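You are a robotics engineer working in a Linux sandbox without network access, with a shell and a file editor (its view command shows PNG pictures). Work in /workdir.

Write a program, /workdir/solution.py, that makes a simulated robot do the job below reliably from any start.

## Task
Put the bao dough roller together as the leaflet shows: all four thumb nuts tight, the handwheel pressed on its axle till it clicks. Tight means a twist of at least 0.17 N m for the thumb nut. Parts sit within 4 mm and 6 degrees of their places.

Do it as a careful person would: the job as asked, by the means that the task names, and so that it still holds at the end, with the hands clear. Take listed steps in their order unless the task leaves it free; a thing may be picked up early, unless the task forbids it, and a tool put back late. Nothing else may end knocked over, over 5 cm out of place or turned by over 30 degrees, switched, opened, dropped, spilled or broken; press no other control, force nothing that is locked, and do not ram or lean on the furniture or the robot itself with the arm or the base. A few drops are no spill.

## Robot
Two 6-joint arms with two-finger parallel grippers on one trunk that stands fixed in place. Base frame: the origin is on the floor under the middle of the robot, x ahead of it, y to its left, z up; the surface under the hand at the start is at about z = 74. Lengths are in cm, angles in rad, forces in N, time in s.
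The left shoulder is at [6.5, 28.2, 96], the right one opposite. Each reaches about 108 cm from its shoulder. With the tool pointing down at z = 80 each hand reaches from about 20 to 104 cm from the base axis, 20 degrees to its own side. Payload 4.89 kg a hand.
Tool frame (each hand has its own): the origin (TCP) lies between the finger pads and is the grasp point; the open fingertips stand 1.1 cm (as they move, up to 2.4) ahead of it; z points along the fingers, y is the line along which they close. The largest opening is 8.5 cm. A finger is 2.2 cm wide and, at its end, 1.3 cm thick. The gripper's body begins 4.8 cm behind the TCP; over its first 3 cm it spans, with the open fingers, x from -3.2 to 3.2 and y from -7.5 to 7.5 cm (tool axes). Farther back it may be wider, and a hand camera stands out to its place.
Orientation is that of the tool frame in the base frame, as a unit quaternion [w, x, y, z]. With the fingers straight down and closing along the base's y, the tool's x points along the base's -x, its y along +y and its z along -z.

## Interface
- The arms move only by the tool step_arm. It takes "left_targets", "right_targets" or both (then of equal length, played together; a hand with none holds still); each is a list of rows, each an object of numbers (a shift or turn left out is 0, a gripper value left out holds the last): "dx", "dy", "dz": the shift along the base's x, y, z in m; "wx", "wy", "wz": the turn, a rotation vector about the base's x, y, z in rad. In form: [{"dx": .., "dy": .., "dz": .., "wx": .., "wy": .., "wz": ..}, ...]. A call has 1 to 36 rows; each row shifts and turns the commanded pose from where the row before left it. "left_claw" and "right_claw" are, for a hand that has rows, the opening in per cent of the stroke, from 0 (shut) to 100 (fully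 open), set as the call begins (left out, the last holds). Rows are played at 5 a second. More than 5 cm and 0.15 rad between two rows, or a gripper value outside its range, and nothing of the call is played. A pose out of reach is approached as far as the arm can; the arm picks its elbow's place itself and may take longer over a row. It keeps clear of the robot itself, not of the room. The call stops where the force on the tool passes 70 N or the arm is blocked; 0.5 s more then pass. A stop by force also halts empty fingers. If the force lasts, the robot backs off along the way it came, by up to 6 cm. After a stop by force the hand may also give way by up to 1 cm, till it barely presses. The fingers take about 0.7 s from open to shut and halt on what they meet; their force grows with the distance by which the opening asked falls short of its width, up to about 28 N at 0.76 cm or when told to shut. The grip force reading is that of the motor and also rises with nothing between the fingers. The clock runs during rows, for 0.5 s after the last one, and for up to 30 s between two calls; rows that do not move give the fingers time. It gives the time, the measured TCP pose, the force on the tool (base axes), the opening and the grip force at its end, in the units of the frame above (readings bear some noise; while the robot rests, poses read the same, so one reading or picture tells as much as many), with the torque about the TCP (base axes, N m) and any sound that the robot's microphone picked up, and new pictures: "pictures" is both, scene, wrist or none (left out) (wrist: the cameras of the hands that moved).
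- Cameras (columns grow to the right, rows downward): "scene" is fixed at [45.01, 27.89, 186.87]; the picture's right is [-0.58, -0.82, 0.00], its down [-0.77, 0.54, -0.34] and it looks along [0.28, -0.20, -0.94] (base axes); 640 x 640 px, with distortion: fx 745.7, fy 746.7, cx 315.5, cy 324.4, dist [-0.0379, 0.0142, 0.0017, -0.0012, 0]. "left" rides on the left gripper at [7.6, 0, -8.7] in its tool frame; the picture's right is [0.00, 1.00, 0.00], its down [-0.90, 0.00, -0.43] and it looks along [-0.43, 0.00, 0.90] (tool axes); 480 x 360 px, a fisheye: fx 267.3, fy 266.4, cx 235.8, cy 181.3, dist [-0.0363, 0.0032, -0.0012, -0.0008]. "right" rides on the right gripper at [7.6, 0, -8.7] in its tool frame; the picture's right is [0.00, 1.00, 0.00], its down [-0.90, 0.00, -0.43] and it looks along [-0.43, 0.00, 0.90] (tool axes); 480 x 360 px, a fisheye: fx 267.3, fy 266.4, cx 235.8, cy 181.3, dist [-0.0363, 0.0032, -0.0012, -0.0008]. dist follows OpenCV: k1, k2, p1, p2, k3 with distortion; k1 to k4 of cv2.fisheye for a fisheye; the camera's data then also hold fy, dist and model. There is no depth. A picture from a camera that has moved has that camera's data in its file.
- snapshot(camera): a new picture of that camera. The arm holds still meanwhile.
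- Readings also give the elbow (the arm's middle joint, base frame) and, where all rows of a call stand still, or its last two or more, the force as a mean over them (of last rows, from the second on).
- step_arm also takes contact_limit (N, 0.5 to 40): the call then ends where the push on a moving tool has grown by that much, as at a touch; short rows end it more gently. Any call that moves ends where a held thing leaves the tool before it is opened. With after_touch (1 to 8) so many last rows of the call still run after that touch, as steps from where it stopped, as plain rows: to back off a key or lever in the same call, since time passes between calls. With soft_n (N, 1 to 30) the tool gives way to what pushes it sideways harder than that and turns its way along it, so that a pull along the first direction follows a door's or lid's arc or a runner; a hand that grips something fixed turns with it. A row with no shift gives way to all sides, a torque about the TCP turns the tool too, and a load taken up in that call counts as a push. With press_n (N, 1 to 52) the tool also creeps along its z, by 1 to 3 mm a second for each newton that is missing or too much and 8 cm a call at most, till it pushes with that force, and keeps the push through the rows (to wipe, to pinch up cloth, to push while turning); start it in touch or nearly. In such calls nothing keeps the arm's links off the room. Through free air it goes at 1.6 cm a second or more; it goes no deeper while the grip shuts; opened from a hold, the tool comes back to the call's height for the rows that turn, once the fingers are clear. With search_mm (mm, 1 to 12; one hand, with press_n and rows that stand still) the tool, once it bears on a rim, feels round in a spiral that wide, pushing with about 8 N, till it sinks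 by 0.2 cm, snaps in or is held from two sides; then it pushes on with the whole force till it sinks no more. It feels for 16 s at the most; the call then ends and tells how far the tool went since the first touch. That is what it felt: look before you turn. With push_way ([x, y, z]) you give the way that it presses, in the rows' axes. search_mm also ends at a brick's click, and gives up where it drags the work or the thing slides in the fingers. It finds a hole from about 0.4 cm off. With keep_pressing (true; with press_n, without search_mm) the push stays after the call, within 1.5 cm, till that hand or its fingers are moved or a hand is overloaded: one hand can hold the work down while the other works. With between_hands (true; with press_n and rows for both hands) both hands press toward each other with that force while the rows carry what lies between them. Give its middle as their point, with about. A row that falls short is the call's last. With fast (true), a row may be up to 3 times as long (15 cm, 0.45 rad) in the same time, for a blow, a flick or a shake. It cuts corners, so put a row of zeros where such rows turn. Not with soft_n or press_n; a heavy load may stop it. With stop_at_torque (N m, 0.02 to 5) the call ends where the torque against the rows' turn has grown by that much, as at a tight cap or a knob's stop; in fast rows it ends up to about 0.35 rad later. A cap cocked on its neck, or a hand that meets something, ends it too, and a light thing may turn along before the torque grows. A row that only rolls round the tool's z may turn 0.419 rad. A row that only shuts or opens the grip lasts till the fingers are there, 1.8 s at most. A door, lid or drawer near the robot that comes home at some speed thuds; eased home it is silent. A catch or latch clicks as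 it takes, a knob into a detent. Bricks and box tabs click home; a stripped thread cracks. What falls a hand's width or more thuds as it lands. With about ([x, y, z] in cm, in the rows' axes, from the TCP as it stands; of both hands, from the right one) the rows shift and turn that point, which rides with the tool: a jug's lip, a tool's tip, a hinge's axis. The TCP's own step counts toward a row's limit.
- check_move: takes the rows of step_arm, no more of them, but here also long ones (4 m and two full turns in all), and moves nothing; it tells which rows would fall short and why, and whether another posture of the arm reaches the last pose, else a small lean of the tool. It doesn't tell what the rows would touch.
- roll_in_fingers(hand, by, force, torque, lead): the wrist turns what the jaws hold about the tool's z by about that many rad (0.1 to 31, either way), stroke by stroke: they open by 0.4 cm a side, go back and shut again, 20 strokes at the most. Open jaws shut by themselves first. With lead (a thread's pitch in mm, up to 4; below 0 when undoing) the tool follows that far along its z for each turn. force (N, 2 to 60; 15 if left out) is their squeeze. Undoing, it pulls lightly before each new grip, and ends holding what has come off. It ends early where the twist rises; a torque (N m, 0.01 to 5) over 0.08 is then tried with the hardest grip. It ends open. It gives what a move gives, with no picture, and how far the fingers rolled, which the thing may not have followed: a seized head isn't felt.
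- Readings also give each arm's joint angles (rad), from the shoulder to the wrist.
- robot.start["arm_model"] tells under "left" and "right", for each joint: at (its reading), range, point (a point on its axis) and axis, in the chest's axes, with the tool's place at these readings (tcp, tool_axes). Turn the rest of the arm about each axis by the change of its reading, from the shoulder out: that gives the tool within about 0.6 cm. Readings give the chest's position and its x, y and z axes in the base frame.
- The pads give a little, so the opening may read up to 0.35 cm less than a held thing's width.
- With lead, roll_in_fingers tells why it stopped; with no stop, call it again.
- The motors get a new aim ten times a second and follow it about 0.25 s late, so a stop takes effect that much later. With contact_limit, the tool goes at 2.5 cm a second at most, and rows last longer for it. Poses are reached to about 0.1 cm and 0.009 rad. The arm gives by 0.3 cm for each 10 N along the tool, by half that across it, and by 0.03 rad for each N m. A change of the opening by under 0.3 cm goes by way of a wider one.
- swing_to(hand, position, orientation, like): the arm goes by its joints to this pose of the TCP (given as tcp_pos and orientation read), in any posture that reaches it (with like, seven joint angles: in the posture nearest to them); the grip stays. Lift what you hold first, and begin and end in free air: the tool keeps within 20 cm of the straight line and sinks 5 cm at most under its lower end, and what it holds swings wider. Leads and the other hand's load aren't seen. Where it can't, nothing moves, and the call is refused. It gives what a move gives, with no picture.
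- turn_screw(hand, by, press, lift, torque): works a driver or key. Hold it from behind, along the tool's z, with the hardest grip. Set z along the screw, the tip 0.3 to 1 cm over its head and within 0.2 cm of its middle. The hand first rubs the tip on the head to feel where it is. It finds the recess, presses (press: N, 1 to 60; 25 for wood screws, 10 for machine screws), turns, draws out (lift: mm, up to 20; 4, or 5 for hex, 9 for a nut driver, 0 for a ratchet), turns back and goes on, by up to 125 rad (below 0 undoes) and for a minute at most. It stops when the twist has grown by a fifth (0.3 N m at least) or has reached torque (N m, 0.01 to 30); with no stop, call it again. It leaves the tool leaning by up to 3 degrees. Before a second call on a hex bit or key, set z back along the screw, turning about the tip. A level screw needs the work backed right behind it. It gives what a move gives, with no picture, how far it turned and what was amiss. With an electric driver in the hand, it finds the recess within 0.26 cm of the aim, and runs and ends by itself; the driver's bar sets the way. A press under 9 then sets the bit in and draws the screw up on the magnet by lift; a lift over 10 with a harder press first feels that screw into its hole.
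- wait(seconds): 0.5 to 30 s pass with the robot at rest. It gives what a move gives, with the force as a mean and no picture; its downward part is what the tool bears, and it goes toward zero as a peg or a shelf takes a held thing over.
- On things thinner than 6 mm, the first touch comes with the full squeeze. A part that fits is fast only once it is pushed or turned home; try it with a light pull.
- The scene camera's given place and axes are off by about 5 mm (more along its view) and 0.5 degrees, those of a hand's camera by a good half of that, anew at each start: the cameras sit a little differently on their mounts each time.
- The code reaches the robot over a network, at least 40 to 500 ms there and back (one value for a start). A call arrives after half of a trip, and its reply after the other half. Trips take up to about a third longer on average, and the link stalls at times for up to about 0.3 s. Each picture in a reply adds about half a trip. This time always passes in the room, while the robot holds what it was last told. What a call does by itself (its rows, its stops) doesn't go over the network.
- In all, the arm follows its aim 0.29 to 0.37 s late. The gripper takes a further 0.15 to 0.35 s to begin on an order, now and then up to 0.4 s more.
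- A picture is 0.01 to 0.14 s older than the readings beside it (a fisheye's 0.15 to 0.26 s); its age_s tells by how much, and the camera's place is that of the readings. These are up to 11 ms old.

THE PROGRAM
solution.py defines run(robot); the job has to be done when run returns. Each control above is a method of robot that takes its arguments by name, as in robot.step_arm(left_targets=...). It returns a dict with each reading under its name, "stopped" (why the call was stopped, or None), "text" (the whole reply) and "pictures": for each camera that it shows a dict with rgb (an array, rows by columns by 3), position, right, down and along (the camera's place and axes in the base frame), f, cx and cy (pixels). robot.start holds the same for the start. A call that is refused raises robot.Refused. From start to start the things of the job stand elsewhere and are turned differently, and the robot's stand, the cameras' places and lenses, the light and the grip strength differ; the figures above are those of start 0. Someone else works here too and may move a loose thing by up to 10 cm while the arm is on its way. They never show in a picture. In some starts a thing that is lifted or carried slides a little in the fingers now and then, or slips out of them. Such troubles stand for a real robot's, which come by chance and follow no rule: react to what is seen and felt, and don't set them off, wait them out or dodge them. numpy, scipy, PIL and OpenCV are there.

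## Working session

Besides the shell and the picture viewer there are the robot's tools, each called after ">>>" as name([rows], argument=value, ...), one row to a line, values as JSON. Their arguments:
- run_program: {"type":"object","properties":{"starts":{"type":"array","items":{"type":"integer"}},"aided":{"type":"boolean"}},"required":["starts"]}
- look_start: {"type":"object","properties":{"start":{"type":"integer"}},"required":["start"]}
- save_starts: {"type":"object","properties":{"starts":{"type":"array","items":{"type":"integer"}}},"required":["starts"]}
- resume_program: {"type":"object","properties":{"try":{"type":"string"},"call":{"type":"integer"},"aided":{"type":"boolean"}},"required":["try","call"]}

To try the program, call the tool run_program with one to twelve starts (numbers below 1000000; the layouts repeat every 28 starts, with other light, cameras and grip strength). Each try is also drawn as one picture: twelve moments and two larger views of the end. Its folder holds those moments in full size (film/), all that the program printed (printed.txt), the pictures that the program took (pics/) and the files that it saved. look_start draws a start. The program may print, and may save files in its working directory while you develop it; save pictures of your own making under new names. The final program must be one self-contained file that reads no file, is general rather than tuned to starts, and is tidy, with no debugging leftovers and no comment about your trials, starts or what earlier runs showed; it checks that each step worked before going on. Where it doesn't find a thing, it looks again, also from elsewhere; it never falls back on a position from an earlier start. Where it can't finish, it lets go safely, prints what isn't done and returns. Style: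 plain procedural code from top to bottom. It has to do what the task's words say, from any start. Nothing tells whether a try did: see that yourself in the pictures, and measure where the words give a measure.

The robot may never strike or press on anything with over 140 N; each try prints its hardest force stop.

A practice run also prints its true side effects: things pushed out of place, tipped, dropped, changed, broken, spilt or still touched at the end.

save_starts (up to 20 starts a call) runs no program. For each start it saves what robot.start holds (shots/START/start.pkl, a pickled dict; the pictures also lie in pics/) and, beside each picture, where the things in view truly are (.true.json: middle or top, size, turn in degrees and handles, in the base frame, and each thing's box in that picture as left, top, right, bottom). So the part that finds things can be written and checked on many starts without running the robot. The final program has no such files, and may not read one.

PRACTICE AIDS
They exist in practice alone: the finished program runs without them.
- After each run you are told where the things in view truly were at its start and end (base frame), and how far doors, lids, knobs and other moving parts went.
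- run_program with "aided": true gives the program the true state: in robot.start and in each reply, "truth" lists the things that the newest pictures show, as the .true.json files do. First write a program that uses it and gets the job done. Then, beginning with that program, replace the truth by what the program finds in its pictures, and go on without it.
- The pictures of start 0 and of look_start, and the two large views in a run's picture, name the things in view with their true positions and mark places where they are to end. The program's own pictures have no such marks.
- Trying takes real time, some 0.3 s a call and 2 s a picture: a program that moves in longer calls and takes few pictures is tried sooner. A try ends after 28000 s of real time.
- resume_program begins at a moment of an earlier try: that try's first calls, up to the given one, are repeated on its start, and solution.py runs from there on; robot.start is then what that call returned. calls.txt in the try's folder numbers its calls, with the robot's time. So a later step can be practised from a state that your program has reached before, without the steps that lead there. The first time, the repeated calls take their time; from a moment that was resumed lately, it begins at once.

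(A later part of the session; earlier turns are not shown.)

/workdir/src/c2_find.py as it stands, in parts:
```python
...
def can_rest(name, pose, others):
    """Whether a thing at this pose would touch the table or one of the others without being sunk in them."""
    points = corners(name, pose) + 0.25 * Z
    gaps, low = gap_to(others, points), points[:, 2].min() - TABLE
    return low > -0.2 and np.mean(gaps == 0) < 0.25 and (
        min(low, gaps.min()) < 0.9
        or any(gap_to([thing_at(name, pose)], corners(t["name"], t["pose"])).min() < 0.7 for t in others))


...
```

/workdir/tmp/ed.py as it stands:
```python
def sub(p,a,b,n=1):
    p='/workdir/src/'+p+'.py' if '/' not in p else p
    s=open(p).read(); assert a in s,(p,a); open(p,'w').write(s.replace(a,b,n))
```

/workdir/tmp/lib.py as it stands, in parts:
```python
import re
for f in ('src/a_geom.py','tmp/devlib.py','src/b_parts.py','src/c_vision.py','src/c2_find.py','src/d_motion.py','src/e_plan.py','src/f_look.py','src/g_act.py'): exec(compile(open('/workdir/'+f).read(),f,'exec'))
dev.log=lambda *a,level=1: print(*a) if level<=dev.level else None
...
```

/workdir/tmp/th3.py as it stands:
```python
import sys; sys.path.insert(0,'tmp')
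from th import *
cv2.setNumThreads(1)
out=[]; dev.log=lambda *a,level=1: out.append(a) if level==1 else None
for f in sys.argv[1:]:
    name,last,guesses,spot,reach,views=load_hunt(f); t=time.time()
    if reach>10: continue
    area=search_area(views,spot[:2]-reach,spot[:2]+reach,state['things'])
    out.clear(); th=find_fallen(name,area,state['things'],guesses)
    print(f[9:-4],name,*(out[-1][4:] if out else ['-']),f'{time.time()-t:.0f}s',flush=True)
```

```bash
cd /workdir; cat src/d_motion.py src/e_plan.py
```

```text
# ---------------------------------------------------------------- moving

SIDE = {"left": 1, "right": -1}
DOWN = turn(np.pi * Y)
state = {}


class Trouble(Exception):
    """A step did not work."""


def order(control, **arguments):
    try:
        state["reading"] = getattr(state["robot"], control)(**arguments)
    except state["robot"].Refused as refusal:
        raise Trouble(f"{control} was refused: {refusal}")
    dev.n += 1  #dev
    state["clicked"] |= any(sound in str(state["reading"].get("heard")) for sound in ("snap", "click"))
    return state["reading"]


def tool(hand, reading=None):
    reading = reading or state["reading"]
    w, *xyz = reading[hand + "_orientation"]
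    return shift(reading[hand + "_tcp_pos"]) @ turn(Rotation.from_quat([*xyz, w]).as_rotvec())


def finger_gap(hand):
    return state["reading"][hand + "_finger_gap"]


def hand_pose(position, yaw=0.0, lean=(0, 0, 0)):
    """Fingers down, turned about the vertical by yaw and then by the level rotation vector lean."""
    return shift(position) @ turn(lean) @ turn(yaw * Z) @ DOWN


def yaw_and_lean(pose):
    lean = unit(np.array([pose[1, 2], -pose[0, 2], 0])) * tilt_of(-pose[2, 2])
    upright = turn(-lean) @ pose
    return np.arctan2(-upright[0, 1], upright[1, 1]), lean


def spare_reach(hand, pose):
    """How far the arm is from fully stretched at this pose; below 0 where it cannot take the pose."""
    wrist = pose[:3, 3] - 24.2 * pose[:3, 2] - [6, 42 * SIDE[hand], 96]
    out = np.hypot(*wrist[:2])
    if not 28 < out < 93:
        return -1.0
    heading = np.arctan2(wrist[1], wrist[0]) + SIDE[hand] * np.arcsin(13.4 / out)
    across = np.array([-np.sin(heading), np.cos(heading), 0])
    yaw = yaw_and_lean(pose)[0]
    if abs(yaw - heading) > 2.75 or abs(yaw) > 3.0 or abs(across @ pose[:3, 2]) > 0.93:
        return -1.0
    forearm_end = wrist + 13.4 * SIDE[hand] * across - 10 * unit(np.cross(pose[:3, 2], across))
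    return 81.7 - length(forearm_end) if 96 + forearm_end[2] > TABLE + 11 else -1.0


def way(a, b, step):
    """Poses from a to b, a row apart, that turn the wrist the way its range allows."""
    start, end = (np.hstack([pose[:3, 3], *yaw_and_lean(pose)]) for pose in (a, b))
    change = end - start
    n = int(max(length(change[:3]) / step, (abs(change[3]) + length(change[4:])) / 0.14)) + 1
    return [hand_pose(q[:3], q[3], q[4:]) for q in np.linspace(start, end, n + 1)[1:]]


def move(hand, *poses, step=4.0, gap=None, rest=0, gain=0.5, **options):
    """Lead the hand through the poses, then keep it still for rest rows. Gives why it stopped early, or None.

    The share gain of what the arm misses its aim by is made up for in the next move.
    """
    path = [state["aim"][hand]]
    for pose in poses:
        path += way(path[-1], pose, step)
    path += path[-1:] * rest
    if gap is not None:
        options[hand + "_claw"] = float(np.clip(100 * gap / 8.5, 0, 100))
    pictures = options.pop("pictures", "none")
    while len(path) > 1:
        rows = [dict(zip(("dx", "dy", "dz", "wx", "wy", "wz"),
                         np.r_[(b[:3, 3] - a[:3, 3]) / 100, rotvec(b @ inv(a))].round(6).tolist()))
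                for a, b in zip(path[:36], path[1:])]
        path = path[len(rows):]
        reading = order("step_arm", **{hand + "_targets": rows}, **options,
                        pictures=pictures if len(path) == 1 else "none")
        miss = inv(path[0]) @ tool(hand)
        if reading["stopped"] or length(miss[:3, 3]) > 1.0:
            dev.log("    STOP", miss[:3, 3], reading[hand + "_force"], reading[hand + "_moment"], finger_gap(hand), " | ".join(l for l in reading["text"].splitlines() if not l.startswith(("chest", "left", "right", "truth", "t:")))[:200])  #dev
            state["aim"][hand] = tool(hand)
            return reading["stopped"] or "out of reach"
        state["aim"][hand] = path[0] @ nudge(gain * np.r_[miss[:3, 3], rotvec(miss)])
    return None


# ---------------------------------------------------------------- choosing how to hold and carry

QUARTER = np.pi / 2
HIGH = TABLE + STUD_TOP + 7.0
LOW = TABLE + 2.5
DESCENT = (0, 1.5, 3, 4.5, 6)
TILTED = [DOWN @ turn(side * X) @ turn(tilt * Y) for side in (0, -0.6, 0.6)
          for tilt in np.radians(sorted(np.arange(-67.5, 68, 7.5), key=abs))]

# Where the fingers may close on each part: the point between them, the closing line's turn from the part's y,
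# the width, the height that the fingertips keep, and how much worse this hold is than the best.
ROLLER_HOLDS = [((0, v, 1.8), QUARTER, 3.6, floor, cost)
                for v, floor, cost in ((0, 0.8, 0), (0, 1.25, 1), (-2.2, 0.8, 2), (2.2, 0.8, 2))]
HOLDS = {
    "dough tray": [((0, 0, 1.7), QUARTER, 6.6, 1.0, 0)] + [((0, v, 1.5), 0, 0.3, 0.8, 2) for v in (-5.4, 5.4)],
    "feed shelf": [((u, v, 1.3), 0, 0.3, 0.52, 0) for u in (-1.7, 1.7) for v in (-5.85, 5.85)]
    + [((0, v, 1.0), QUARTER, 7.2, 0.15, 2) for v in (-5.5, 5.5)],
    "brass block": [((0, 0, 2.0), 0, 1.6, 1.3, 0), ((0, 0, 1.8), QUARTER, 6.6, 0.6, 2)],
    "white block": [((0, 0, 3.0), 0, 1.6, 2.3, 0), ((0, 0, 2.8), QUARTER, 6.6, 1.6, 2)],
    "black block": [((0, 0, 1.9), 0, 1.6, 1.3, 0), ((0, 0, 1.6), QUARTER, 6.6, 0.5, 2)],
    "wooden roller": ROLLER_HOLDS + [((0, v, 1.8), QUARTER, 1.0, 0.8, 3) for v in (-7.4, 7.4)],
    "steel roller": ROLLER_HOLDS,
    "finger guard": [((0, 0, 1.3), QUARTER, 1.4, 0.6, 0), ((0, 0, 1.3), 0, 5.0, 0.6, 1)],
    "thumb nut": [((0, 0, 0.8), yaw, 2.2, 0.2, 0) for yaw in np.arange(6) * np.pi / 6],
    "handwheel": [((0, 0, 1.1), yaw, 5.6, 0.15, 0) for yaw in np.arange(6) * np.pi / 6],
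}

# More holds for parts that have fallen over: the point, the turn that takes the part's y to the closing line, the width.
ALONG_X, ALONG_Y, ALONG_Z = QUARTER * Z, 0 * Z, QUARTER * X
ROUGH_HOLDS = {
    "dough tray": [((0, v, 1.2), ALONG_X, 6.6) for v in (-4, 4)] + [((u, 0, 1.1), ALONG_Z, 2.2) for u in (-2.8, 2.8)],
    "feed shelf": [((0, v, 0.5), ALONG_X, 7.2) for v in (-5.2, 0, 5.2)] + [((u, 0, 0.2), ALONG_Z, 0.4) for u in (-3, 3)],
    "finger guard": [((0, v, 0.2), ALONG_X, 6.6) for v in (-6, 0, 6)]
    + [((u, v, 0.2), ALONG_Z, 0.4) for u, v in ((-2.8, 0), (2.8, 0), (0, -7.5), (0, 7.5))],
    **{name: [((0, 0, tall / 2), ALONG_X, 6.6)] + [((u, 0, tall / 2), *across) for u in (-1.6, 1.6)
                                                   for across in ((ALONG_Y, 1.6), (ALONG_Z, tall))]
       for name, tall in (("brass block", 2.6), ("white block", 4.0), ("black block", 2.4))},
}


def lifted(pose, by):
    return shift(0, 0, by) @ pose


def aloft(pose):
    """The pose raised till the hand passes over everything."""
    return lifted(pose, max(0, HIGH + 12 * max(0, 0.7 + pose[2, 2]) - pose[2, 3]))


def others(thing):
    return [t for t in state["things"] if t is not thing]


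def within_reach(hand, pose):
    return spare_reach(hand, pose) > 1.2 and spare_reach(hand, aloft(pose)) > 1.2


def has_room(pose, gap, things, need, heights=(0,)):
    """Whether the hand, at these heights over the pose, keeps that far from the things, and clear of the table."""
    solids, own = hand_shape(gap)
    if (carry(pose, own)[:, 2] - TABLE < np.where(own[:, 2] < -3, need, 0.1)).any():
        return False
    for thing in sorted(things, key=lambda t: length(t["pose"][:3, 3] - pose[:3, 3])):
        if gap_to([thing], pose[None, :3, 3])[0] < 16:
            for height in heights:
                at = inv(thing["pose"]) @ lifted(pose, height)
                if (distance(thing["solids"], carry(at, own)).min() < need
                        or distance(solids, carry(inv(at), thing["edges"][:, :3])).min() < need):
                    return False
    return True


@cache
def grips(name):
    """All ways to hold a part: the tool's pose in the part's frame, the width and a cost."""
    found = []
    for point, yaw, width, floor, cost in HOLDS[name]:
        for tilt in np.radians([0, -8, 8, -15, 15, -22, 22, -30, 30, -38, 38]):
            depth = (point[2] - floor - 1.1 * abs(np.sin(tilt))) / np.cos(tilt)
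            for flip in (0, np.pi):
                pose = hand_pose(point, yaw + flip) @ turn(tilt * Y) @ shift(0, 0, depth - tip_length(width))
                found.append({"pose": pose, "width": width, "tilt": abs(tilt), "cost": cost + 4 * abs(tilt)})
    return found


@cache
def rough_grips(name):
    """Ways to hold a fallen part from any side, as in grips."""
    holds = [(point, yaw * Z, width) for point, yaw, width, _, _ in HOLDS[name]] + ROUGH_HOLDS.get(name, [])
    depths = [(1.2, 0), (0.7, 0.5), (0.35, 1)] + [(-0.1, 2.5)] * (name in ROUGH_HOLDS)
    tilts = [turn(tilt * Y) @ turn(flip * Z) for tilt in np.radians(np.arange(0, 360, 7.5)) for flip in (0, np.pi)]
    return [{"pose": shift(point) @ turn(across) @ tilt @ shift(0, 0, depth - tip_length(width)),
             "width": width, "cost": cost}
            for (point, across, width), tilt, (depth, cost) in product(holds, tilts, depths)]


def awkward(hand, pose):
    """A cost for a wrist turned far round, for reaching across and for a stretched arm."""
    return (0.1 * yaw_and_lean(pose)[0] ** 2 - 0.01 * SIDE[hand] * pose[1, 3]
            + 0.1 * max(0, 4 - spare_reach(hand, aloft(pose))))


def opening(pose, width, things):
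    """The widest of some openings that leaves the fingers room to come down to this pose, or None."""
    for spare, need in ((1.8, 0.5), (1.2, 0.4), (0.7, 0.3)):
        gap = min(width + spare, 8.5)
        if has_room(pose, gap, things, need, DESCENT):
            return gap
    return None


def release_height(thing, seat, grip, most):
    """How far over its seat the thing must be let go so that the hand keeps clear, or None if over most."""
    for height in np.arange(0, most + 0.01, 0.2):
        if has_room(lifted(seat @ grip["pose"], height), min(grip["width"] + 0.5, 8.5), others(thing), 0.12):
            return height
    return None


def endings(thing, step):
    """The hands and grips that can put the thing into its seat, each with its handiest seat."""
    found = []
    for hand in SIDE:
        for grip in filter(step["suits"], grips(thing["name"])):
            seats = [seat for seat in step["seats"] if within_reach(hand, seat @ grip["pose"])]
            for seat in sorted(seats, key=lambda seat: awkward(hand, seat @ grip["pose"])):
                drop = release_height(thing, seat, grip, step["drop"])
                if drop is not None:
                    found.append({**step, "hand": hand, "grip": grip, "seat": seat, "drop": drop,
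                                  "cost": grip["cost"] + awkward(hand, seat @ grip["pose"])})
                    break
    return found


def takes(pose, plans, things):
    """Those of the plans that can take up a part at this pose, the best first, with the fingers' opening."""
    plans = [plan for plan in plans if within_reach(plan["hand"], pose @ plan["grip"]["pose"])]
    for plan in sorted(plans, key=lambda plan: plan["cost"] + awkward(plan["hand"], pose @ plan["grip"]["pose"])):
        gap = opening(pose @ plan["grip"]["pose"], plan["grip"]["width"], things)
        if gap is not None:
            yield {**plan, "gap": gap}


def any_grip(thing, hands=SIDE):
    return [{"hand": hand, "grip": grip, "cost": grip["cost"]} for hand in hands for grip in grips(thing["name"])]


def bench():
    return carry(state["base"], BENCH)[:, :2]


def inland(points):
    """How far the points are from the nearest edge of the free table top."""
    low, high = bench()
    return np.minimum(points[:, :2] - low, high - points[:, :2]).min(1)


def free_places(things):
    places = carry(state["base"], [(u, v, 0) for u in range(-13, 18, 2) for v in range(-42, 41, 2)])
    return places[gap_to(things, places + 0.5 * Z) > 3]


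def plan_halfway(thing, finishes, coming):
    """A plan that takes the thing to a free spot from which one of the finishes can take it on, or None.

    coming: things that will be in the way by then.
    """
    base, rest = state["base"], others(thing) + coming
    starts = [plan for hand in SIDE for plan in islice(takes(thing["pose"], any_grip(thing, [hand]), others(thing)), 6)]
    starts.sort(key=lambda plan: plan["cost"])
    places = sorted(free_places(rest), key=lambda p: length(p - base[:3, 3]) + 0.3 * length(p - thing["pose"][:3, 3]))
    spots = [shift(place) @ turn(k * np.pi / 4 * Z) for place in places for k in range(8)]

    @cache
    def serves(k, clear):
        return (gap_to(rest, carry(spots[k], thing["edges"][::3, :3])).min() > clear
                and any(takes(spots[k], finishes, rest)))

    for clear, plan in product((2.5, 1.2), starts):
        for k, spot in enumerate(spots):
            pose = spot @ plan["grip"]["pose"]
            if (within_reach(plan["hand"], pose) and serves(k, clear)
                    and has_room(pose, plan["gap"], rest, 0.3 * clear, DESCENT)):
                return {**plan, "seat": spot}
    return None


def most_upright(name, grip):
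    """The cost of the best lie in which this grip can put a part down with the hand clear of the table, and that lie."""
    def cost(lie):
        lands_upright = (np.abs(lie[2, :2]) * size[2] < 0.65 * size[:2] * lie[2, 2]).all()
        return 2.5 * tilt_of(lie[2, 2]) + 4 * (not lands_upright)

    size = np.ptp(SHAPES[name]["frame"], axis=0)
    lies = [tilted @ inv(grip["pose"]) for tilted in TILTED]
    for lie in sorted(lies, key=cost):
        lie = grounded(name, lie)
        if has_room(lifted(lie @ grip["pose"], TABLE - 0.05), grip["width"], [], 0.7):
            return cost(lie), lie
    return np.inf, None


def plan_righting(thing):
    """A plan that takes a fallen part to a free spot and turns it upright, or as far that way as it goes, or None.

    While another part is missing, that one may lie underneath, so the spot must be a new one.
    """
    def wrist_is_clear(pose):
        wrist = carry(pose, [(0, 0, -17), (0, 0, -24.2)])
        return gap_to(rest, wrist).min() > 7 and (wrist[0, 1] > bench()[0, 1] + 6 or wrist[0, 2] > TABLE + 15)

    rest, plans = others(thing), []
    for grip in rough_grips(thing["name"]):
        pose = thing["pose"] @ grip["pose"]
        if pose[2, 2] < -0.6 and has_room(pose, grip["width"] + 0.3, [thing], 0.05) and wrist_is_clear(pose):
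            cost, lie = most_upright(thing["name"], grip)
            cost += grip["cost"] + tilt_of(-pose[2, 2])
            plans += [{"hand": hand, "grip": grip, "lie": lie, "cost": cost} for hand in SIDE if lie is not None]
    avoid = rest + [thing] * bool(missing())
    places = free_places(avoid)
    room = np.minimum(gap_to(avoid, places + 0.5 * Z), inland(places))
    places = places[np.argsort(0.05 * length(places - thing["pose"][:3, 3]) - np.minimum(room, 11))[:80]]
    for plan in takes(thing["pose"], plans, state["things"]):
        for place, k in product(places, range(8)):
            spot = shift(place) @ turn(k * np.pi / 4 * Z) @ plan["lie"]
            pose = spot @ plan["grip"]["pose"]
            if (within_reach(plan["hand"], pose) and wrist_is_clear(pose)
                    and gap_to(avoid, corners(thing["name"], spot)).min() > 1.5
                    and has_room(pose, plan["gap"], rest, 0.5, DESCENT)):
                return {**plan, "seat": spot}
    return None


def steps(base):
    """The leaflet's steps, each with the part and its seats.

    entry: the height over the seat at which the part first meets something; drop: how far it may be left to slide home;
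    play: the step by which to feel round where it catches; snug: how high it may seem to stand when it is home;
    suits: which grips can put it in.
    """
    def sure(grip):
        return grip["cost"] - 4 * grip["tilt"] < 1.5

    def upright(grip):
        return grip["cost"] == 0

    def slanting(grip):
        return grip["tilt"] > 0.5 and abs(grip["pose"][1, 1]) > 0.99 and grip["pose"][0, 2] > 0

    def step(name, place, entry, yaws=(0, np.pi), aside=0.0, drop=0.0, play=0.05, snug=0.3, suits=sure):
        return {"name": name, "seats": [base @ place @ turn(yaw * Z) for yaw in yaws], "entry": entry,
                "aside": aside, "drop": drop, "play": play, "snug": snug, "suits": suits}

    def blocks(name, z, drop):
        return [step(name, shift(0, v, z), STUD_TOP - z, drop=drop, snug=0.45, suits=upright) for v in (7, -7)]

    return [step("dough tray", shift(7.48, 0, 0.8), 0.7, play=0.13, snug=0.22, suits=None),
            step("feed shelf", shift(-7.1, 0, 4.6), 1.3, aside=-1.5, play=0.07),
            *blocks("brass block", 0.8, 3.2),
            step("wooden roller", shift(0, 0, 1.6), 1.8, play=0.1, snug=0.35),
            *blocks("white block", 3.4, 0.6),
            step("steel roller", shift(0, 0, 5.6), 1.8, yaws=[0], play=0.1, snug=0.35),
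            *blocks("black block", 7.4, 1.2),
            step("finger guard", shift(0, 0, 9.8), STUD_TOP - 9.8, snug=0.13),
            *[step("thumb nut", shift(u, v, 10.2), STUD_TOP - 10.2, yaws=np.arange(12) * np.pi / 6, suits=upright)
              for u, v in STUDS],
            step("handwheel", shift(0, -9.3, 7.4) @ turn(QUARTER * X) @ turn(-QUARTER * Z), 1.3, yaws=[0], play=0.1,
                 suits=slanting)]
```

```bash
cd /workdir; cat src/f_look.py
```

```text
# ---------------------------------------------------------------- looking round

PARTS = (["finger guard", "feed shelf", "dough tray", "handwheel", "wooden roller", "steel roller"]
         + ["brass block", "white block", "black block"] * 2 + ["thumb nut"] * 4)


def go(hand, *poses, **options):
    stopped = move(hand, *poses, **options)
    if stopped:
        raise Trouble(f"the {hand} hand was stopped: {stopped}")


def travel(hand, pose, **options):
    """Up, across above everything, and down to the pose."""
    go(hand, aloft(state["aim"][hand]), aloft(pose), pose, **options)


def view_of(hand, reading):
    return make_view(reading["pictures"][hand], tool(hand, reading), state["mount"][hand], reading[hand + "_finger_gap"])


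def look(hand, *poses, **options):
    go(hand, *poses, rest=2, pictures="wrist", **options)
    return view_of(hand, state["reading"])


def park(hand):
    parked = hand_pose((54, 44 * SIDE[hand], 102))
    if length(tool(hand)[:3, 3] - parked[:3, 3]) > 1:
        travel(hand, parked)


def use(hand):
    park("left" if hand == "right" else "right")


def sweep(yaw):
    """Each hand pictures its half of the table. Gives (hand, reading) for each picture."""
    shots = []
    for hand, side in SIDE.items():
        use(hand)
        for x, y, lean in ((68, 38, 0), (88, 37, 0.2), (86, 12, 0.2), (68, 12, 0)):
            travel(hand, hand_pose((x, y * side, 97), yaw * side, -lean * Y), gap=8.5, rest=2, pictures="wrist")
            shots.append((hand, state["reading"]))
    return shots


def views_of(shots):
    return [view_of(*shot) for shot in shots]


def views_round(spot, near, things):
    """Views of a spot from three sides, from this near if the things leave room."""
    hand, views = "left" if spot[1] > 0 else "right", []
    use(hand)
    for yaw in (-1.9, 0, 1.9):
        for far, lean in product(range(near, 24, 3), (0, 0.2, 0.4, 0.6)):
            pose = hand_pose(spot, yaw, -lean * Y) @ shift(4, 0, -far)
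            if pose[2, 3] > TABLE + 8 and within_reach(hand, pose) and has_room(pose, 8.5, things, 2, DESCENT):
                travel(hand, pose, gap=8.5, rest=2, pictures="wrist")
                views.append(view_of(hand, state["reading"]))
                break
    return views


def find_base():
    """Find the roller's base and calibrate each hand's camera on it. Gives the pictures of the table."""
    shots = []
    for yaw in (0, 1.2, -1.2):
        shots += sweep(yaw)
        base = find("base", search_area(views_of(shots), *AHEAD), [], yaws=0.6)
        if base:
            break
    else:
        raise Trouble("the roller's base is not to be seen")
    for hand in ("right", "left"):
        use(hand)
        views, side = views_of(shot for shot in shots if shot[0] == hand), SIDE[hand]
        for dx, dy, yaw, tilt in ((0, 0, QUARTER * side, 0.1), (-2, 0, 0, 0), (0, 3 * side, -QUARTER * side, -0.2)):
            views.append(look(hand, hand_pose(base["pose"][:3, 3] + [dx, dy, 16], yaw) @ turn(tilt * Y)))
        base["pose"], correction, support = calibrate(views, base["pose"])
        dev.log("calibrated", hand, base["pose"][:2, 3], rotvec(base["pose"]), correction[:3, 3], support)  #dev
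        if support < 0.5:
            raise Trouble("the roller's base is not to be made out")
        state["mount"][hand] = state["mount"][hand] @ correction
    state["base"] = base["pose"]
    state["things"].append(base)
    return shots


def find_stands(area):
    """Find the leaflet, which stands behind the base, and the rest that the rollers lie on."""
    things, off = state["things"], area["spots"] - state["base"][:3, 3]
    behind = {**area, "spots": area["spots"][(off[:, 0] > 14) & (np.abs(off[:, 1]) < 25)]}
    leaflet = find("leaflet", behind, things, [turn(-np.pi / 3 * Y)], 0.3)
    things += [leaflet] * bool(leaflet)
    rest = find("full rest", area, things)
    dev.log("stands", bool(leaflet), bool(rest))  #dev
    if rest:
        wooden_top = line((-3.3, -5, 4.1), (-3.3, 5, 4.1))[:, :3]
        dev.log("wood", [share_of("wood", area, carry(rest["pose"] @ turn(a * Z), wooden_top)) for a in (0, np.pi)])  #dev
        pose = max((rest["pose"] @ turn(yaw * Z) for yaw in (0, np.pi)),
                   key=lambda pose: share_of("wood", area, carry(pose, wooden_top)))
        things += [thing_at("rest", pose), thing_at("wooden roller", pose @ shift(-3.3, 0, 0.5)),
                   thing_at("steel roller", pose @ shift(3.3, 0, 0.5))]


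def loose(name=None):
    return [t for t in state["things"] if t["name"] in PARTS and not t["fitted"] and name in (None, t["name"])]


def missing():
    names = [t["name"] for t in state["things"]]
    return [name for k, name in enumerate(PARTS) if names.count(name) <= PARTS[:k].count(name)]


def still_there(thing, views):
    pose, support = fit(thing, thing["pose"], views, ON_TABLE, others(thing))
    dev.log("    stock", thing["name"], round(support, 2), level=1 + (support > 0.55))  #dev
    there = support > (0.36 if "roller" in thing["name"] else 0.5)
    if there:
        thing["pose"] = pose
    return there


def take_stock():
    """Find the base and all that lies on the table, if need be with more pictures from elsewhere."""
    views = views_of(find_base())
    area = search_area(views, *bench())
    find_stands(area)
    for yaw in (1.2, -1.2, None):
        for name in missing():
            thing = find(name, area, state["things"])
            state["things"] += [thing] * bool(thing)
            dev.log("found", name, *([thing["pose"][:3, 3], dev.err(thing)] if thing else [None]))  #dev
        if yaw and missing():
            views += views_of(sweep(yaw))
            area = search_area(views, *bench())


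def hunt(name, last):
    """Look for a part round the pose that it last had, first from afar and then closely."""
    guesses = [lifted(last, -fall) for fall in np.arange(0, last[2, 3] - TABLE + 0.4, 0.8)]
    spot, views, found = np.array([*middle(name, last)[:2], TABLE + 2]), [], []
    for reach, near in ((14, 16), (3, 9)):
        views += views_round(spot, near, state["things"] + found)
        dev.keep_hunt(name, last, guesses, spot, reach, views)  #dev
        area = search_area(views, spot[:2] - reach, spot[:2] + reach, state["things"])
        thing = find_fallen(name, area, state["things"], guesses)
        if not thing:
            return
        guesses, spot, found = [thing["pose"]], middle(name, thing["pose"]), [thing]
    dev.overlay(views[-1], thing, thing["pose"], "hunt")  #dev
    state["things"] += found


def look_again():
    """Check all loose parts, and search for those that have moved: round their last places, then everywhere."""
    views = views_of(sweep(0))
    gone = [thing for thing in loose() if thing["disturbed"] or not still_there(thing, views)]
    for thing in gone:
        state["things"] = others(thing)
    for thing in gone:
        hunt(thing["name"], thing["pose"])
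    for yaw in (1.2, -1.2):
        if missing():
            views += views_of(sweep(yaw))
        for name in missing():
            thing = find_fallen(name, search_area(views, *bench(), state["things"]), state["things"], [])
            if thing:
                hunt(name, thing["pose"])
```

```bash
cd /workdir; cat src/g_act.py
```

```text
# ---------------------------------------------------------------- handling

IN_HAND = (0.03, 0.02, 0.4, 0.01, 0.04, 0.003)
IN_SEAT = (0.2, 0.2, 0.25, 0.03, 0.03, 0.02)
ON_STUD = (0.03, 0.03, 0.4, 0, 0, 0)
TIGHT, PITCH, THREAD_START = 0.24, 1.25, 0.75


def over(seat, height):
    return seat @ shift(0, 0, height)


def sight(thing, views, leeway=ON_TABLE):
    """Correct the thing's pose from new views; the last of them must show it about where it should be."""
    pose = fit(thing, thing["pose"], views, leeway, others(thing))[0]
    support = fit(thing, pose, views[-1:], 0.2 * np.array(leeway), others(thing))[1]
    off = length(pose[:3, 3] - thing["pose"][:3, 3])
    dev.log("    sight", thing["name"], pose[:3, 3], "off", round(off, 3), "support", round(support, 2), dev.err({**thing, "pose": pose}))  #dev
    dev.overlay(views[-1], thing, pose, f"s{support:.2f} o{off:.2f}")  #dev
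    if support < 0.33 or off > 1:
        raise Trouble(f"the {thing['name']} is not where it should be")
    thing["pose"] = pose


def pick(thing, plan):
    """Close the fingers on the thing. Gives the load: the plan with the thing and its pose in the tool's frame."""
    hand, grip = plan["hand"], plan["grip"]["pose"]
    thing["disturbed"] = True
    use(hand)
    travel(hand, aloft(thing["pose"] @ grip), gap=plan["gap"])
    views = [look(hand, lifted(thing["pose"] @ grip, 6))]
    sight(thing, views)
    views.append(look(hand, thing["pose"] @ grip, step=0.6, contact_limit=6))
    sight(thing, views)
    go(hand, thing["pose"] @ grip)
    go(hand, gap=0, rest=1, gain=0)
    go(hand, rest=2, gain=0)
    dev.log("    gap", finger_gap(hand), state["reading"][hand + "_gripper_force"], state["reading"][hand + "_force"])  #dev
    if not holding(plan):
        go(hand, gap=plan["gap"], rest=1, gain=0)
        raise Trouble(f"the fingers missed the {thing['name']}")
    off = (inv(tool(hand)) @ thing["pose"] @ grip)[:3, 3]
    state["load"] = {**plan, "thing": thing, "held": shift(off * [1, 0, 1]) @ inv(grip),
                     "home": thing["pose"] if stands(thing) else plan["seat"]}
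    return state["load"]


def stands(thing):
    return thing["pose"][2, 2] > 0.9999 and thing["pose"][2, 3] < TABLE + 0.51


def holding(plan):
    return max(plan["grip"]["width"] - 0.5, 0.12) < finger_gap(plan["hand"]) < plan["grip"]["width"] + 0.4


def check_hold(load, view):
    """See how the thing sits in the fingers now: it may have slid down, sagged or fallen out."""
    hand, thing = load["hand"], load["thing"]
    if not holding(load):
        dev.log("    LOST", finger_gap(hand), [q for q in state["reading"].get("truth", []) if q["name"] == thing["name"]])  #dev
        raise Trouble(f"the {thing['name']} has slipped out")
    axes = view["tool"] @ shift(0, 0, tip_length(finger_gap(hand)) - 0.6)
    level = unit(np.cross(axes[:3, 1], Z))
    axes[:3, :3] = np.c_[level, axes[:3, 1], np.cross(level, axes[:3, 1])]
    pose, support = fit(thing, view["tool"] @ load["held"], [view], IN_HAND, (), axes)
    dev.log("    in hand", (pose - view["tool"] @ load["held"])[:3, 3], rotvec(inv(view["tool"]) @ pose @ inv(load["held"])), "support", round(support, 2), "gap", finger_gap(hand), dev.err({**thing, "pose": pose}), "prior", dev.err({**thing, "pose": view["tool"] @ load["held"]}))  #dev
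    dev.overlay(view, thing, pose, f"h{support:.2f}")  #dev
    if support > 0.3:
        load["held"] = inv(view["tool"]) @ pose


def tool_for(load, pose):
    return pose @ inv(load["held"])


def height_over(load, seat):
    return (inv(seat) @ tool(load["hand"]) @ load["held"])[2, 3]


def route(load, poses):
    """The tool's way through the poses, raised no higher than it takes for hand and load to pass over everything."""
    thing, path, heights = load["thing"], [state["aim"][load["hand"]]], []
    points = np.vstack([hand_shape(load["grip"]["width"])[1][::4], corners(thing["name"], load["held"])[::2]])
    for pose in poses:
        path += way(path[-1], pose, 2.5)
    for at in path:
        swept = carry(at, points)
        lift = LOW - swept[:, 2].min()
        for other in others(thing):
            while gap_to([other], swept + lift * Z).min() < 1.3:
                lift += 0.7
        heights.append(at[2, 3] + lift)
    heights = maximum_filter1d([path[0][2, 3], *heights, path[-1][2, 3]], 5)[1:-1]
    heights = np.minimum(np.maximum.accumulate(heights), np.maximum.accumulate(heights[::-1])[::-1])
    return [lifted(at, height - at[2, 3]) for at, height in zip(path, heights)]


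def bring(load, pose):
    """Carry the load to this pose, round the roller rather than over it, and look at it there."""
    hand, goal = load["hand"], tool_for(load, pose)
    bends = carry(state["base"], [(u, v, 0) for u in (-10, 12.5) for v in (-17, 0, 17)])
    detours = [route(load, [shift(*(bend - pose[:3, 3])[:2], 0) @ goal, goal]) for bend in bends]
    detours = [path for path in detours if all(spare_reach(hand, at) > 1.2 for at in path[1:])]
    paths = [route(load, [goal])] + detours
    costs = [sum((at[2, 3] - TABLE) ** 2 for at in path) for path in paths]
    path = paths[np.argmin([0.8 * costs[0], *costs[1:]])]
    go(hand, path[0], step=0.8, contact_limit=20)
    dev.carry(load, path)  #dev
    check_hold(load, look(hand, *path[1:], goal, step=2.8))


def release(load, wider=0.5):
    """Open the fingers and draw back. Gives a view of the thing."""
    hand = load["hand"]
    go(hand, gap=load["grip"]["width"] + wider, rest=1, gain=0)
    state["load"] = None
    go(hand, lifted(state["aim"][hand], 2), step=1)
    return look(hand, lifted(tool(hand), 4))


def set_down(load, spot):
    """Put the load down on the table. Gives a view of it."""
    bring(load, lifted(spot, 4.5))
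    if not move(load["hand"], tool_for(load, lifted(spot, 1)), step=0.6, contact_limit=6):
        move(load["hand"], tool_for(load, lifted(spot, -0.5)), step=0.15, contact_limit=4)
    load["thing"]["pose"] = spot
    return release(load, load["gap"] - load["grip"]["width"])


def approach(load, pose):
    """Bring the load along its z to the pose in short stages, so that the arm's steady error is averaged out."""
    for k in range(1, 6):
        if move(load["hand"], tool_for(load, over(pose, 0.3 * (5 - k))), gain=1 / k, contact_limit=10):
            break


def lower(load, seat, height, step, limit):
    """Lower the load to this height over the seat, or till it bears on something. Gives the height reached."""
    hand = load["hand"]
    move(hand, tool_for(load, over(seat, height)), step=step, gain=0.2, contact_limit=limit)
    dev.log("    down", (inv(seat) @ tool(hand) @ load["held"])[:3, 3], state["reading"][hand + "_force"])  #dev
    if height_over(load, seat) > height + 0.55 or not holding(load):
        check_hold(load, look(hand, gain=0))
    return height_over(load, seat)


def spiral(load, k):
    return load["seat"] @ shift(load["play"] * np.sqrt(k) * np.array([np.cos(2.4 * k), np.sin(2.4 * k), 0]))


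def insert(load, goal, beyond, limit):
    """Lower the load to the goal height over its seat, feeling round for the way wherever it catches."""
    bring(load, shift(load["aside"] * state["base"][:3, 0]) @ over(load["seat"], load["entry"] + 2))
    approach(load, over(load["seat"], load["entry"] + 0.3))
    for k in range(12):
        height = lower(load, spiral(load, k), goal - beyond, 0.15, limit)
        if height < goal + load["snug"] + 0.025 * k:
            return
        move(load["hand"], tool_for(load, over(spiral(load, k + 1), height + 0.5)), step=0.3, contact_limit=15)
    raise Trouble(f"the {load['name']} does not go in")


def check_seat(thing, seat, views):
    thing["pose"] = seat
    sight(thing, views, IN_SEAT)
    points = thing["edges"][:, :3]
    off = carry(inv(seat) @ thing["pose"], points) - points
    dev.log("    seated", (inv(seat) @ thing["pose"])[:3, 3], np.degrees(rotvec(inv(seat) @ thing["pose"])), "top", off[:, 2].max().round(2), "side", length(off[:, :2]).max().round(2))  #dev
    return off[:, 2].max() < 0.36 and length(off[:, :2]).max() < 0.55


def put(load):
    """Thread the thing onto its studs or pins, or lay it into its bed, and see that it sits."""
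    hand = load["hand"]
    insert(load, load["drop"], 0.1 if load["drop"] else 0.25, 10)
    load["thing"]["pose"] = load["seat"]
    views = [release(load)]
    above = aloft(tool(hand))
    views.append(look(hand, above, max((above @ shift(0, y, 0) for y in (-7, 7)), key=lambda p: spare_reach(hand, p))))
    if not check_seat(load["thing"], load["seat"], views):
        raise Trouble(f"the {load['name']} does not sit right")


def screw(load):
    """Set the nut on its stud and run it down till the twist twice rises to the torque asked for."""
    hand, thing, seat = load["hand"], load["thing"], load["seat"]
    if not begun(thing, load):
        insert(load, THREAD_START, 0.45, 6)
        if height_over(load, seat) < THREAD_START - 0.3:
            for key in ("held", "home"):
                load[key] = load[key] @ shift(0, 0, 1.4) @ turn(np.pi * X)
            raise Trouble("the thumb nut is upside down and misses the thread")
    tight = 0
    for _ in range(9):
        thing["pose"] = over(seat, max(height_over(load, seat), 0))
        state["load"] = None
        reading = order("roll_in_fingers", hand=hand, by=12.5, force=15, torque=TIGHT, lead=PITCH)
        dev.text(height_over(load, seat), yaw_and_lean(tool(hand))[0], yaw_and_lean(state["aim"][hand])[0])  #dev
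        tight = tight + 1 if "rose to the torque" in (reading["stopped"] or "") else 0
        state["aim"][hand] = tool(hand)
        sight(thing, [look(hand, gain=0)], ON_STUD)
        height = (inv(seat) @ thing["pose"])[2, 3]
        if tight == 2:
            break
        load["held"] = inv(load["grip"]["pose"])
        go(hand, tool_for(load, over(seat, max(height, 0.1))), step=0.2, contact_limit=8)
    if tight < 2 or height > THREAD_START:
        raise Trouble("the thumb nut does not run down")
    go(hand, lifted(state["aim"][hand], 3), step=1)


def press(load):
    """Push the handwheel onto the axle till it clicks, try it with a light pull, and leave the roller centred."""
    hand, seat, clear = load["hand"], load["seat"], load["entry"] + 2.2
    outward = seat[:3, 2]
    if not begun(load["thing"], load):
        bring(load, over(seat, clear))
        approach(load, over(seat, load["entry"] + 0.6))
    for k in range(4):
        lower(load, spiral(load, k), 0.1, 0.1, 6)
        order("step_arm", **{hand + "_targets": [{"dx": 0}] * 10}, press_n=25, search_mm=4, push_way=(-outward).tolist())
        dev.text(height_over(load, seat), list(state["reading"]))  #dev
        state["aim"][hand] = tool(hand)
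        stopped = move(hand, shift(1.6 * outward) @ tool(hand), step=0.06, contact_limit=4)
        dev.text(height_over(load, seat))  #dev
        if stopped and state["clicked"] and holding(load):
            go(hand, shift(-0.3 * outward) @ tool(hand), step=0.1)
            go(hand, gap=7, rest=1, gain=0)
            state["load"] = None
            look(hand, tool(hand) @ shift(0, 0, -6), step=1)  #dev
            return go(hand, tool(hand) @ shift(0, 0, -6), step=1)
        check_hold(load, look(hand, gain=0))
    move(hand, tool_for(load, over(seat, clear)), step=0.3, contact_limit=10)
    raise Trouble("the handwheel does not click on")


# ---------------------------------------------------------------- the job

def let_go():
    """Put down what a hand still holds, and raise both hands."""
    load = state["load"]
    if load:
        hand = load["hand"]
        move(hand, rest=4, gain=0)
        load["thing"]["pose"] = tool(hand) @ load["held"]
        if holding(load):
            try:
                set_down(load, load["home"])
            except Trouble as trouble:
                print(trouble)
                load["thing"]["pose"] = tool(hand) @ load["held"]
                move(hand, gap=load["gap"], rest=1, gain=0)
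    state["load"] = None
    for hand in SIDE:
        if tool(hand)[2, 3] < HIGH - 1:
            move(hand, aloft(tool(hand)), step=1, contact_limit=15)


def begun(thing, step):
    """Whether the thing is already in line with its seat and no higher than its entry."""
    off = inv(step["seats"][0]) @ thing["pose"]
    return length(off[:2, 3]) < 0.5 and off[2, 2] > 0.98 and off[2, 3] < step["entry"] + 0.2


def set_upright(thing):
    """Stand a fallen part up on the table, in several turns if need be. Gives it as it was found again."""
    for _ in range(4):
        if stands(thing):
            return thing
        plan = plan_righting(thing)
        dev.plan("righting", plan)  #dev
        if plan is None:
            raise Trouble(f"there is no way to take the fallen {thing['name']}")
        set_down(pick(thing, plan), plan["seat"])
        state["things"] = others(thing)
        hunt(thing["name"], plan["seat"])
        if thing["name"] in missing():
            raise Trouble(f"the {thing['name']} is not to be seen")
        thing = state["things"][-1]
    raise Trouble(f"the {thing['name']} does not stand up")


def stage(thing, step, obstacles):
    """Move the thing to a spot from which it can go straight to its seat."""
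    plan = plan_halfway(thing, endings(thing, step), obstacles)
    dev.plan("halfway", plan)  #dev
    if plan is None:
        raise Trouble(f"there is no way to take the {thing['name']}")
    sight(thing, [set_down(pick(thing, plan), plan["seat"])])
    thing["disturbed"] = False


def make_room(steps):
    """Move the parts that could no longer be taken once the roller stands."""
    finished = [thing_at(step["name"], step["seats"][0]) for step in steps[:-1]]
    for step in {step["name"]: step for step in steps[2:]}.values():
        for thing in loose(step["name"]):
            thing = set_upright(thing)
            if not next(takes(thing["pose"], any_grip(thing), [state["things"][0]] + finished), None):
                dev.log("MAKE ROOM", thing["name"])  #dev
                stage(thing, step, finished)


def fit_part(step):
    name, seat = step["name"], step["seats"][0]
    work = {"thumb nut": screw, "handwheel": press}.get(name, put)
    if not loose(name):
        raise Trouble(f"no {name} is to be seen")
    thing = min(loose(name), key=lambda t: length(t["pose"][:3, 3] - seat[:3, 3]) + 100 * stands(t))
    dev.log("STEP", name, thing["pose"][:3, 3])  #dev
    if begun(thing, step) and work is put:
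        found = thing["pose"]
        if check_seat(thing, seat, views_round(middle(name, seat), 9, state["things"])):
            return thing.update(pose=seat, fitted=True)
        thing["pose"] = found
    finishes = endings(thing, step)
    if begun(thing, step) and work is not put:
        thing["pose"] = over(seat, (inv(seat) @ thing["pose"])[2, 3])
    else:
        thing = set_upright(thing)
        if not next(takes(thing["pose"], finishes, others(thing)), None):
            stage(thing, step, [])
    plan = next(takes(thing["pose"], finishes, others(thing)), None)
    dev.plan("direct", plan)  #dev
    if plan is None:
        raise Trouble(f"there is no way to take the {name}")
    work(pick(thing, plan))
    thing.update(pose=plan["seat"], fitted=True)


def persist(action, *arguments):
    """Try an action; where it fails, let go, look round and try again. Tells whether it worked."""
    for attempt in range(7):
        try:
            if attempt:
                let_go()
                look_again()
            action(*arguments)
            return True
        except Trouble as trouble:
            print(trouble)
            dev.log("TROUBLE", trouble)  #dev
    return False


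def run(robot):
    state.update(robot=robot, reading=robot.start, aim={}, mount={}, things=[], load=None, clicked=False)
    for hand in SIDE:
        state["aim"][hand] = tool(hand)
        state["mount"][hand] = MOUNT
    to_do = steps(np.eye(4))
    try:
        take_stock()
        to_do = steps(state["base"])
        persist(make_room, to_do)
        to_do = dev.select(to_do)  #dev
        while to_do and persist(fit_part, to_do[0]):
            to_do.pop(0)
        let_go()
        for hand in SIDE:
            park(hand)
    except Trouble as trouble:
        print(trouble)
        let_go()
    print("Not fitted: " + ", ".join(step["name"] for step in to_do) if to_do else "The roller is put together.")
```

```bash
cd /workdir/tmp; cat ed.py; python3 - <<'E'
from ed import sub
sub('c2_find.py', 'np.mean(gaps == 0) < 0.25', 'np.mean(gaps == 0) < 0.35')
E
cd ..; grep -n "gaps == 0" src/c2_find.py; time python3 tmp/th3.py runs/028_start6/h0186.pkl; cat tmp/build.py; cat tmp/names.py | head -40
```

```text
def sub(p,a,b,n=1):
    p='/workdir/src/'+p+'.py' if '/' not in p else p
    s=open(p).read(); assert a in s,(p,a); open(p,'w').write(s.replace(a,b,n))
159:    return low > -0.2 and np.mean(gaps == 0) < 0.25 and (
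start6/h0186 brass block [ 0.003  0.747 -0.665] 0.48 err [ 0.64 -0.53  0.59] tilt 90 12s
import sys,glob,re
# usage: build.py [final] [last=N] [resume=path] [extra=file]
opt=dict(a.split('=') if '=' in a else (a,1) for a in sys.argv[1:])
files=['a_geom','b_parts','c_vision','c2_find','d_motion','e_plan','f_look','g_act']
src=[open(f'/workdir/src/{f}.py').read() for f in files]
if 'final' in opt:
    text=''.join(l for l in ''.join(src).splitlines(True) if not l.rstrip().endswith('#dev'))
else:
    text=src[0]+'\n'+open('/workdir/tmp/devlib.py').read()+f"\ndev.last={opt.get('last')}\n"+''.join(src[1:])
    if 'extra' in opt: text+='\n'+open(opt['extra']).read()
open('/workdir/solution.py','w').write(text)
compile(text,'solution.py','exec')
print(len(text.splitlines()),'lines')
import symtable,builtins,sys,ast
src=open('solution.py').read()
top=symtable.symtable(src,'s','exec')
defined={s.get_name() for s in top.get_symbols() if s.is_assigned() or s.is_imported() or s.is_namespace()}|set(dir(builtins))
used=set()
def walk(t):
    for s in t.get_symbols():
        if s.is_referenced() and (s.is_global() or t is top):
            used.add(s.get_name())
            if s.get_name() not in defined: print('undefined',s.get_name(),'in',t.get_name())
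        if t is not top and t.get_type()=='function' and s.is_local() and not s.is_referenced() and s.get_name()!='_' and not any(c.lookup(s.get_name()).is_free() for c in t.get_children() if s.get_name() in c.get_identifiers()): print('unused local',s.get_name(),'in',t.get_name())
    for c in t.get_children(): walk(c)
walk(top)
print('unused globals',sorted(defined-used-set(dir(builtins))))
print('long lines',[i+1 for i,l in enumerate(src.splitlines()) if len(l)>120][:40])Traceback (most recent call last):
  File "<stdin>", line 2, in <module>
  File "/workdir/tmp/ed.py", line 3, in sub
    s=open(p).read(); assert a in s,(p,a); open(p,'w').write(s.replace(a,b,n))
      ~~~~^^^
FileNotFoundError: [Errno 2] No such file or directory: '/workdir/src/c2_find.py.py'

real	0m12.958s
user	0m20.075s
sys	0m0.843s
```

```bash
cd /workdir/tmp; python3 - <<'E'
from ed import sub
sub('c2_find', 'np.mean(gaps == 0) < 0.25', 'np.mean(gaps == 0) < 0.35')
E
cd ..; grep -n "gaps == 0" src/c2_find.py; time python3 tmp/th3.py runs/028_start6/h0186.pkl; cat tmp/devlib.py; cat tmp/t7.py
```

```text
159:    return low > -0.2 and np.mean(gaps == 0) < 0.35 and (
start6/h0186 brass block [0.001 1.    0.026] 0.79 err [-0.01 -0.05  0.07] tilt 90 11s
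import pickle, time, types, sys
np.set_printoptions(precision=3, suppress=True, linewidth=200)
dev = types.SimpleNamespace(level=1, n=0, t0=time.time(), lines=[])
def _log(*a, level=1):
    if level > dev.level: return
    t = state.get("reading", {}).get("t", 0) if "state" in globals() else 0
    with open("log.txt", "a") as f:
        print(f"[{t:7.1f} c{dev.n}]", *a, file=f)
dev.log = _log
def _draw(view, bodies, s=3, others=(), crop=True, size=None, gamma=0.8):
    im = cv2.resize((255 * (view['rgb'] / 255.) ** gamma).astype(np.uint8), None, fx=s, fy=s, interpolation=cv2.INTER_CUBIC)
    allp = []
    for shape, pose in bodies:
        e = visible_edges(view, shape, pose, others)
        if not len(e): continue
        px = (project(view, carry(pose, e[:, :3])) + 0.5) * s - 0.5; allp.append(px)
        for p in px: cv2.circle(im, (int(p[0] * 8), int(p[1] * 8)), 8, (0, 255, 0), -1, cv2.LINE_AA, 3)
    if crop and allp:
        a = np.vstack(allp); c = (a.min(0) + a.max(0)) / 2; r = (a.max(0) - a.min(0)).max() / 2 + 20 * s
        im = cv2.getRectSubPix(im, (int(2 * r), int(2 * r)), (float(c[0]), float(c[1])))
    if size: im = cv2.resize(im, (size, size) if crop else (size, size * 3 // 4), interpolation=cv2.INTER_AREA)
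    return im
dev.draw = _draw
def _sheet(ims, path, cols=4):
    h = max(i.shape[0] for i in ims); w = max(i.shape[1] for i in ims)
    M = np.zeros((h * ((len(ims) + cols - 1) // cols), w * cols, 3), np.uint8)
    for k, i in enumerate(ims): M[(k // cols) * h:(k // cols) * h + i.shape[0], (k % cols) * w:(k % cols) * w + i.shape[1]] = i
    cv2.imwrite(path, M[:, :, ::-1])
dev.sheet = _sheet
dev.keep = True
dev.tiles = []
dev.last = None
def _truth_pose(q):
    n = q['name']; yaw = np.radians(q['yaw']); c = np.array(q['centre'])
    return c
def _err(t):
    T = state["reading"].get("truth") or []
    T = [q for q in T if q["name"] == t["name"]]
    if not T: return ""
    h = {"dough tray": 1.1, "feed shelf": 1.0, "brass block": 1.3, "white block": 2, "black block": 1.2, "wooden roller": 1.8,
         "steel roller": 1.8, "finger guard": 1.0, "thumb nut": 0.7, "handwheel": 2.1}[t["name"]]
    c = carry(t["pose"], [0, -1.2 * (t["name"] == "steel roller"), h])
    q = min(T, key=lambda q: length(c - q["centre"]))
    return f"err {(c - q['centre']).round(2)} tilt {q['tilt']}"
dev.err = _err
def _overlay(view, shape, pose, text):
    light = {k: v for k, v in view.items() if k not in ("image", "clear", "unexplained")}
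    if dev.keep: pickle.dump((light, shape["name"], pose, text, [(t["name"], t["pose"]) for t in others(shape)]), open(f"v{dev.n:04d}_{len(dev.tiles):03d}.pkl", "wb"))
    im = _draw(view, [(shape, pose)], s=3, size=320)
    cv2.putText(im, f"c{dev.n} {text}", (3, 14), 0, 0.5, (255, 0, 255), 1, cv2.LINE_AA)
    cv2.imwrite(f"o{dev.n:04d}_{len(dev.tiles):03d}.jpg", im[:, :, ::-1]); dev.tiles.append(0)
dev.overlay = _overlay
def _plan(kind, p):
    if p is None: return dev.log("  plan", kind, None)
    dev.log("  plan", kind, p["hand"], "tilt", round(np.degrees(p["grip"].get("tilt", 0))), "width", p["grip"]["width"], "gap", round(p["gap"], 1), "drop", round(p.get("drop", 0), 1), "seat", p["seat"][:3, 3], "up", p["seat"][2, :3], "cost", round(p["cost"], 2))
dev.plan = _plan
def _text(*a):
    r = state["reading"]
    skip = ("chest", "truth", "t:", "left_joint", "right_joint", "left_elbow", "right_elbow", "left_orient", "right_orient")
    dev.log("    TEXT", *a, " | ".join(l for l in r["text"].splitlines() if not l.startswith(skip))[:900])
dev.text = _text

dev.select = lambda steps: steps[:dev.last]
dev.carry = lambda load, path: dev.log("    carry", len(path), "heights", np.array([corners(load["thing"]["name"], p @ load["held"])[:, 2].min() - TABLE for p in path[::3]]).round(0))
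def _keep_hunt(name, last, guesses, spot, reach, views):
    light = [{k: v for k, v in view.items() if k not in ("image", "clear", "unexplained")} for view in views]
    for l, v in zip(light, views): l["clear"] = v["clear"].astype(np.uint8)
    pickle.dump((name, last, guesses, spot, reach, light, [(t["name"], t["pose"], t["fitted"]) for t in state["things"]], state["reading"].get("truth")), open(f"h{dev.n:04d}.pkl", "wb"))
dev.keep_hunt = _keep_hunt
import sys; sys.path.insert(0,'tmp')
from lib import *
import pickle,time
L=pickle.load(open('tmp/layouts.pkl','rb'))
def setup(k):
    bx,by,T=L[k]
    base=shift(74.5 if bx<77.5 else 79.5,by,74)
    things=[{**SHAPES['base'],'name':'base','pose':base},{**SHAPES['leaflet'],'name':'leaflet','pose':base@shift(28.5,0,0)@turn(-np.pi/3*Y)}]
    for q in T:
        if q['name'] in SHAPES: things.append({**SHAPES[q['name']],'name':q['name'],'pose':truth_pose(q),'fitted':False})
    w=[t for t in things if t['name']=='wooden roller'][0]['pose']
    things.append({**SHAPES['rest'],'name':'rest','pose':w@shift(3.3,0,-0.5)})
    state.update(things=things,base=base)
    return base,things
if __name__=='__main__':
  for k in map(int,sys.argv[1:]):
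    base,things=setup(k); out=[]; t0=time.time()
    S=steps(base); fin=[thing_at(s['name'],s['seats'][0]) for s in S[:-1]]
    for step in S[2:]:
        for thing in [t for t in things if t['name']==step['name']]:
            if not next(takes(thing['pose'],any_grip(thing),[things[0]]+fin),None):
                t1=time.time(); h=plan_halfway(thing,endings(thing,step),fin); out.append(f"EARLY {thing['name']} {thing['pose'][:2,3]} {h and h['seat'][:2,3]} {time.time()-t1:.0f}s")
                if h: thing['pose']=h['seat']
    for step in S:
        loose=[t for t in things if t['name']==step['name'] and not t['fitted']]
        if not loose: out.append('MISSING '+step['name']); continue
        thing=min(loose,key=lambda t: length(t['pose'][:3,3]-step['seats'][0][:3,3]))
        t1=time.time()
        F=endings(thing,step); p=next(takes(thing['pose'],F,others(thing)),None)
        if p is None:
            h=plan_halfway(thing,F,[])
            if h is None: out.append(f"NONE {step['name']} {thing['pose'][:2,3]} {rotvec(thing['pose'])[2]:.2f} base {base[:2,3]} F{len(F)}"); thing['pose']=step['seats'][0]; thing['fitted']=True; continue
            thing['pose']=h['seat']; p=next(takes(thing['pose'],F,others(thing)),None)
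            out.append(f"{step['name'].split()[0]}({h['hand'][0]}{round(np.degrees(h['grip']['tilt']))}>{p['hand'][0]} {time.time()-t1:.0f}s)")
        thing['pose']=p['seat']; thing['fitted']=True
    print(k,f'{time.time()-t0:.0f}s',*out,flush=True)
real	0m10.840s
user	0m17.947s
sys	0m0.682s
```

```bash
cd /workdir; python3 tmp/build.py final; python3 tmp/names.py | grep -v "unused local"; awk 'length>120{print FILENAME":"FNR": "$0}' solution.py; ls runs | tail -50 | tr '\n' ' '; du -sh runs; df -h . | tail -1
```

```text
1568 lines
unused globals ['ALONG_X', 'ALONG_Y', 'ALONG_Z', 'run']
long lines [352, 815, 819, 976, 1076, 1434]
solution.py:352:     """The shape's edge samples that the view should show, thinned out, less creases that are round or crowd a contour."""
solution.py:815: # More holds for parts that have fallen over: the point, the turn that takes the part's y to the closing line, the width.
solution.py:819:     "feed shelf": [((0, v, 0.5), ALONG_X, 7.2) for v in (-5.2, 0, 5.2)] + [((u, 0, 0.2), ALONG_Z, 0.4) for u in (-3, 3)],
solution.py:976:     """The cost of the best lie in which this grip can put a part down with the hand clear of the table, and that lie."""
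solution.py:1076:     return make_view(reading["pictures"][hand], tool(hand, reading), state["mount"][hand], reading[hand + "_finger_gap"])
solution.py:1434:         order("step_arm", **{hand + "_targets": [{"dx": 0}] * 10}, press_n=25, search_mm=4, push_way=(-outward).tolist())
012_start7 013_start7 014_start7 015_start7 016_start7 017_start7 018_start7 019_start7 020_start7 021_start7 022_start3 022_start7 023_start13 023_start16 023_start22 023_start5 024_start5 025_start0 025_start13 025_start16 025_start17 025_start22 025_start5 026_start1 026_start13 026_start20 026_start9 027_start1 027_start20 028_start10 028_start11 028_start12 028_start2 028_start4 028_start6 028_start8 029_start12 029_start30 029_start32 029_start34 029_start36 029_start38 029_start39 029_start42 030_start43 030_start46 030_start47 030_start49 030_start51 030_start52 2.7G	runs
/dev/vda        252G  4.2G   77G   6% /
```

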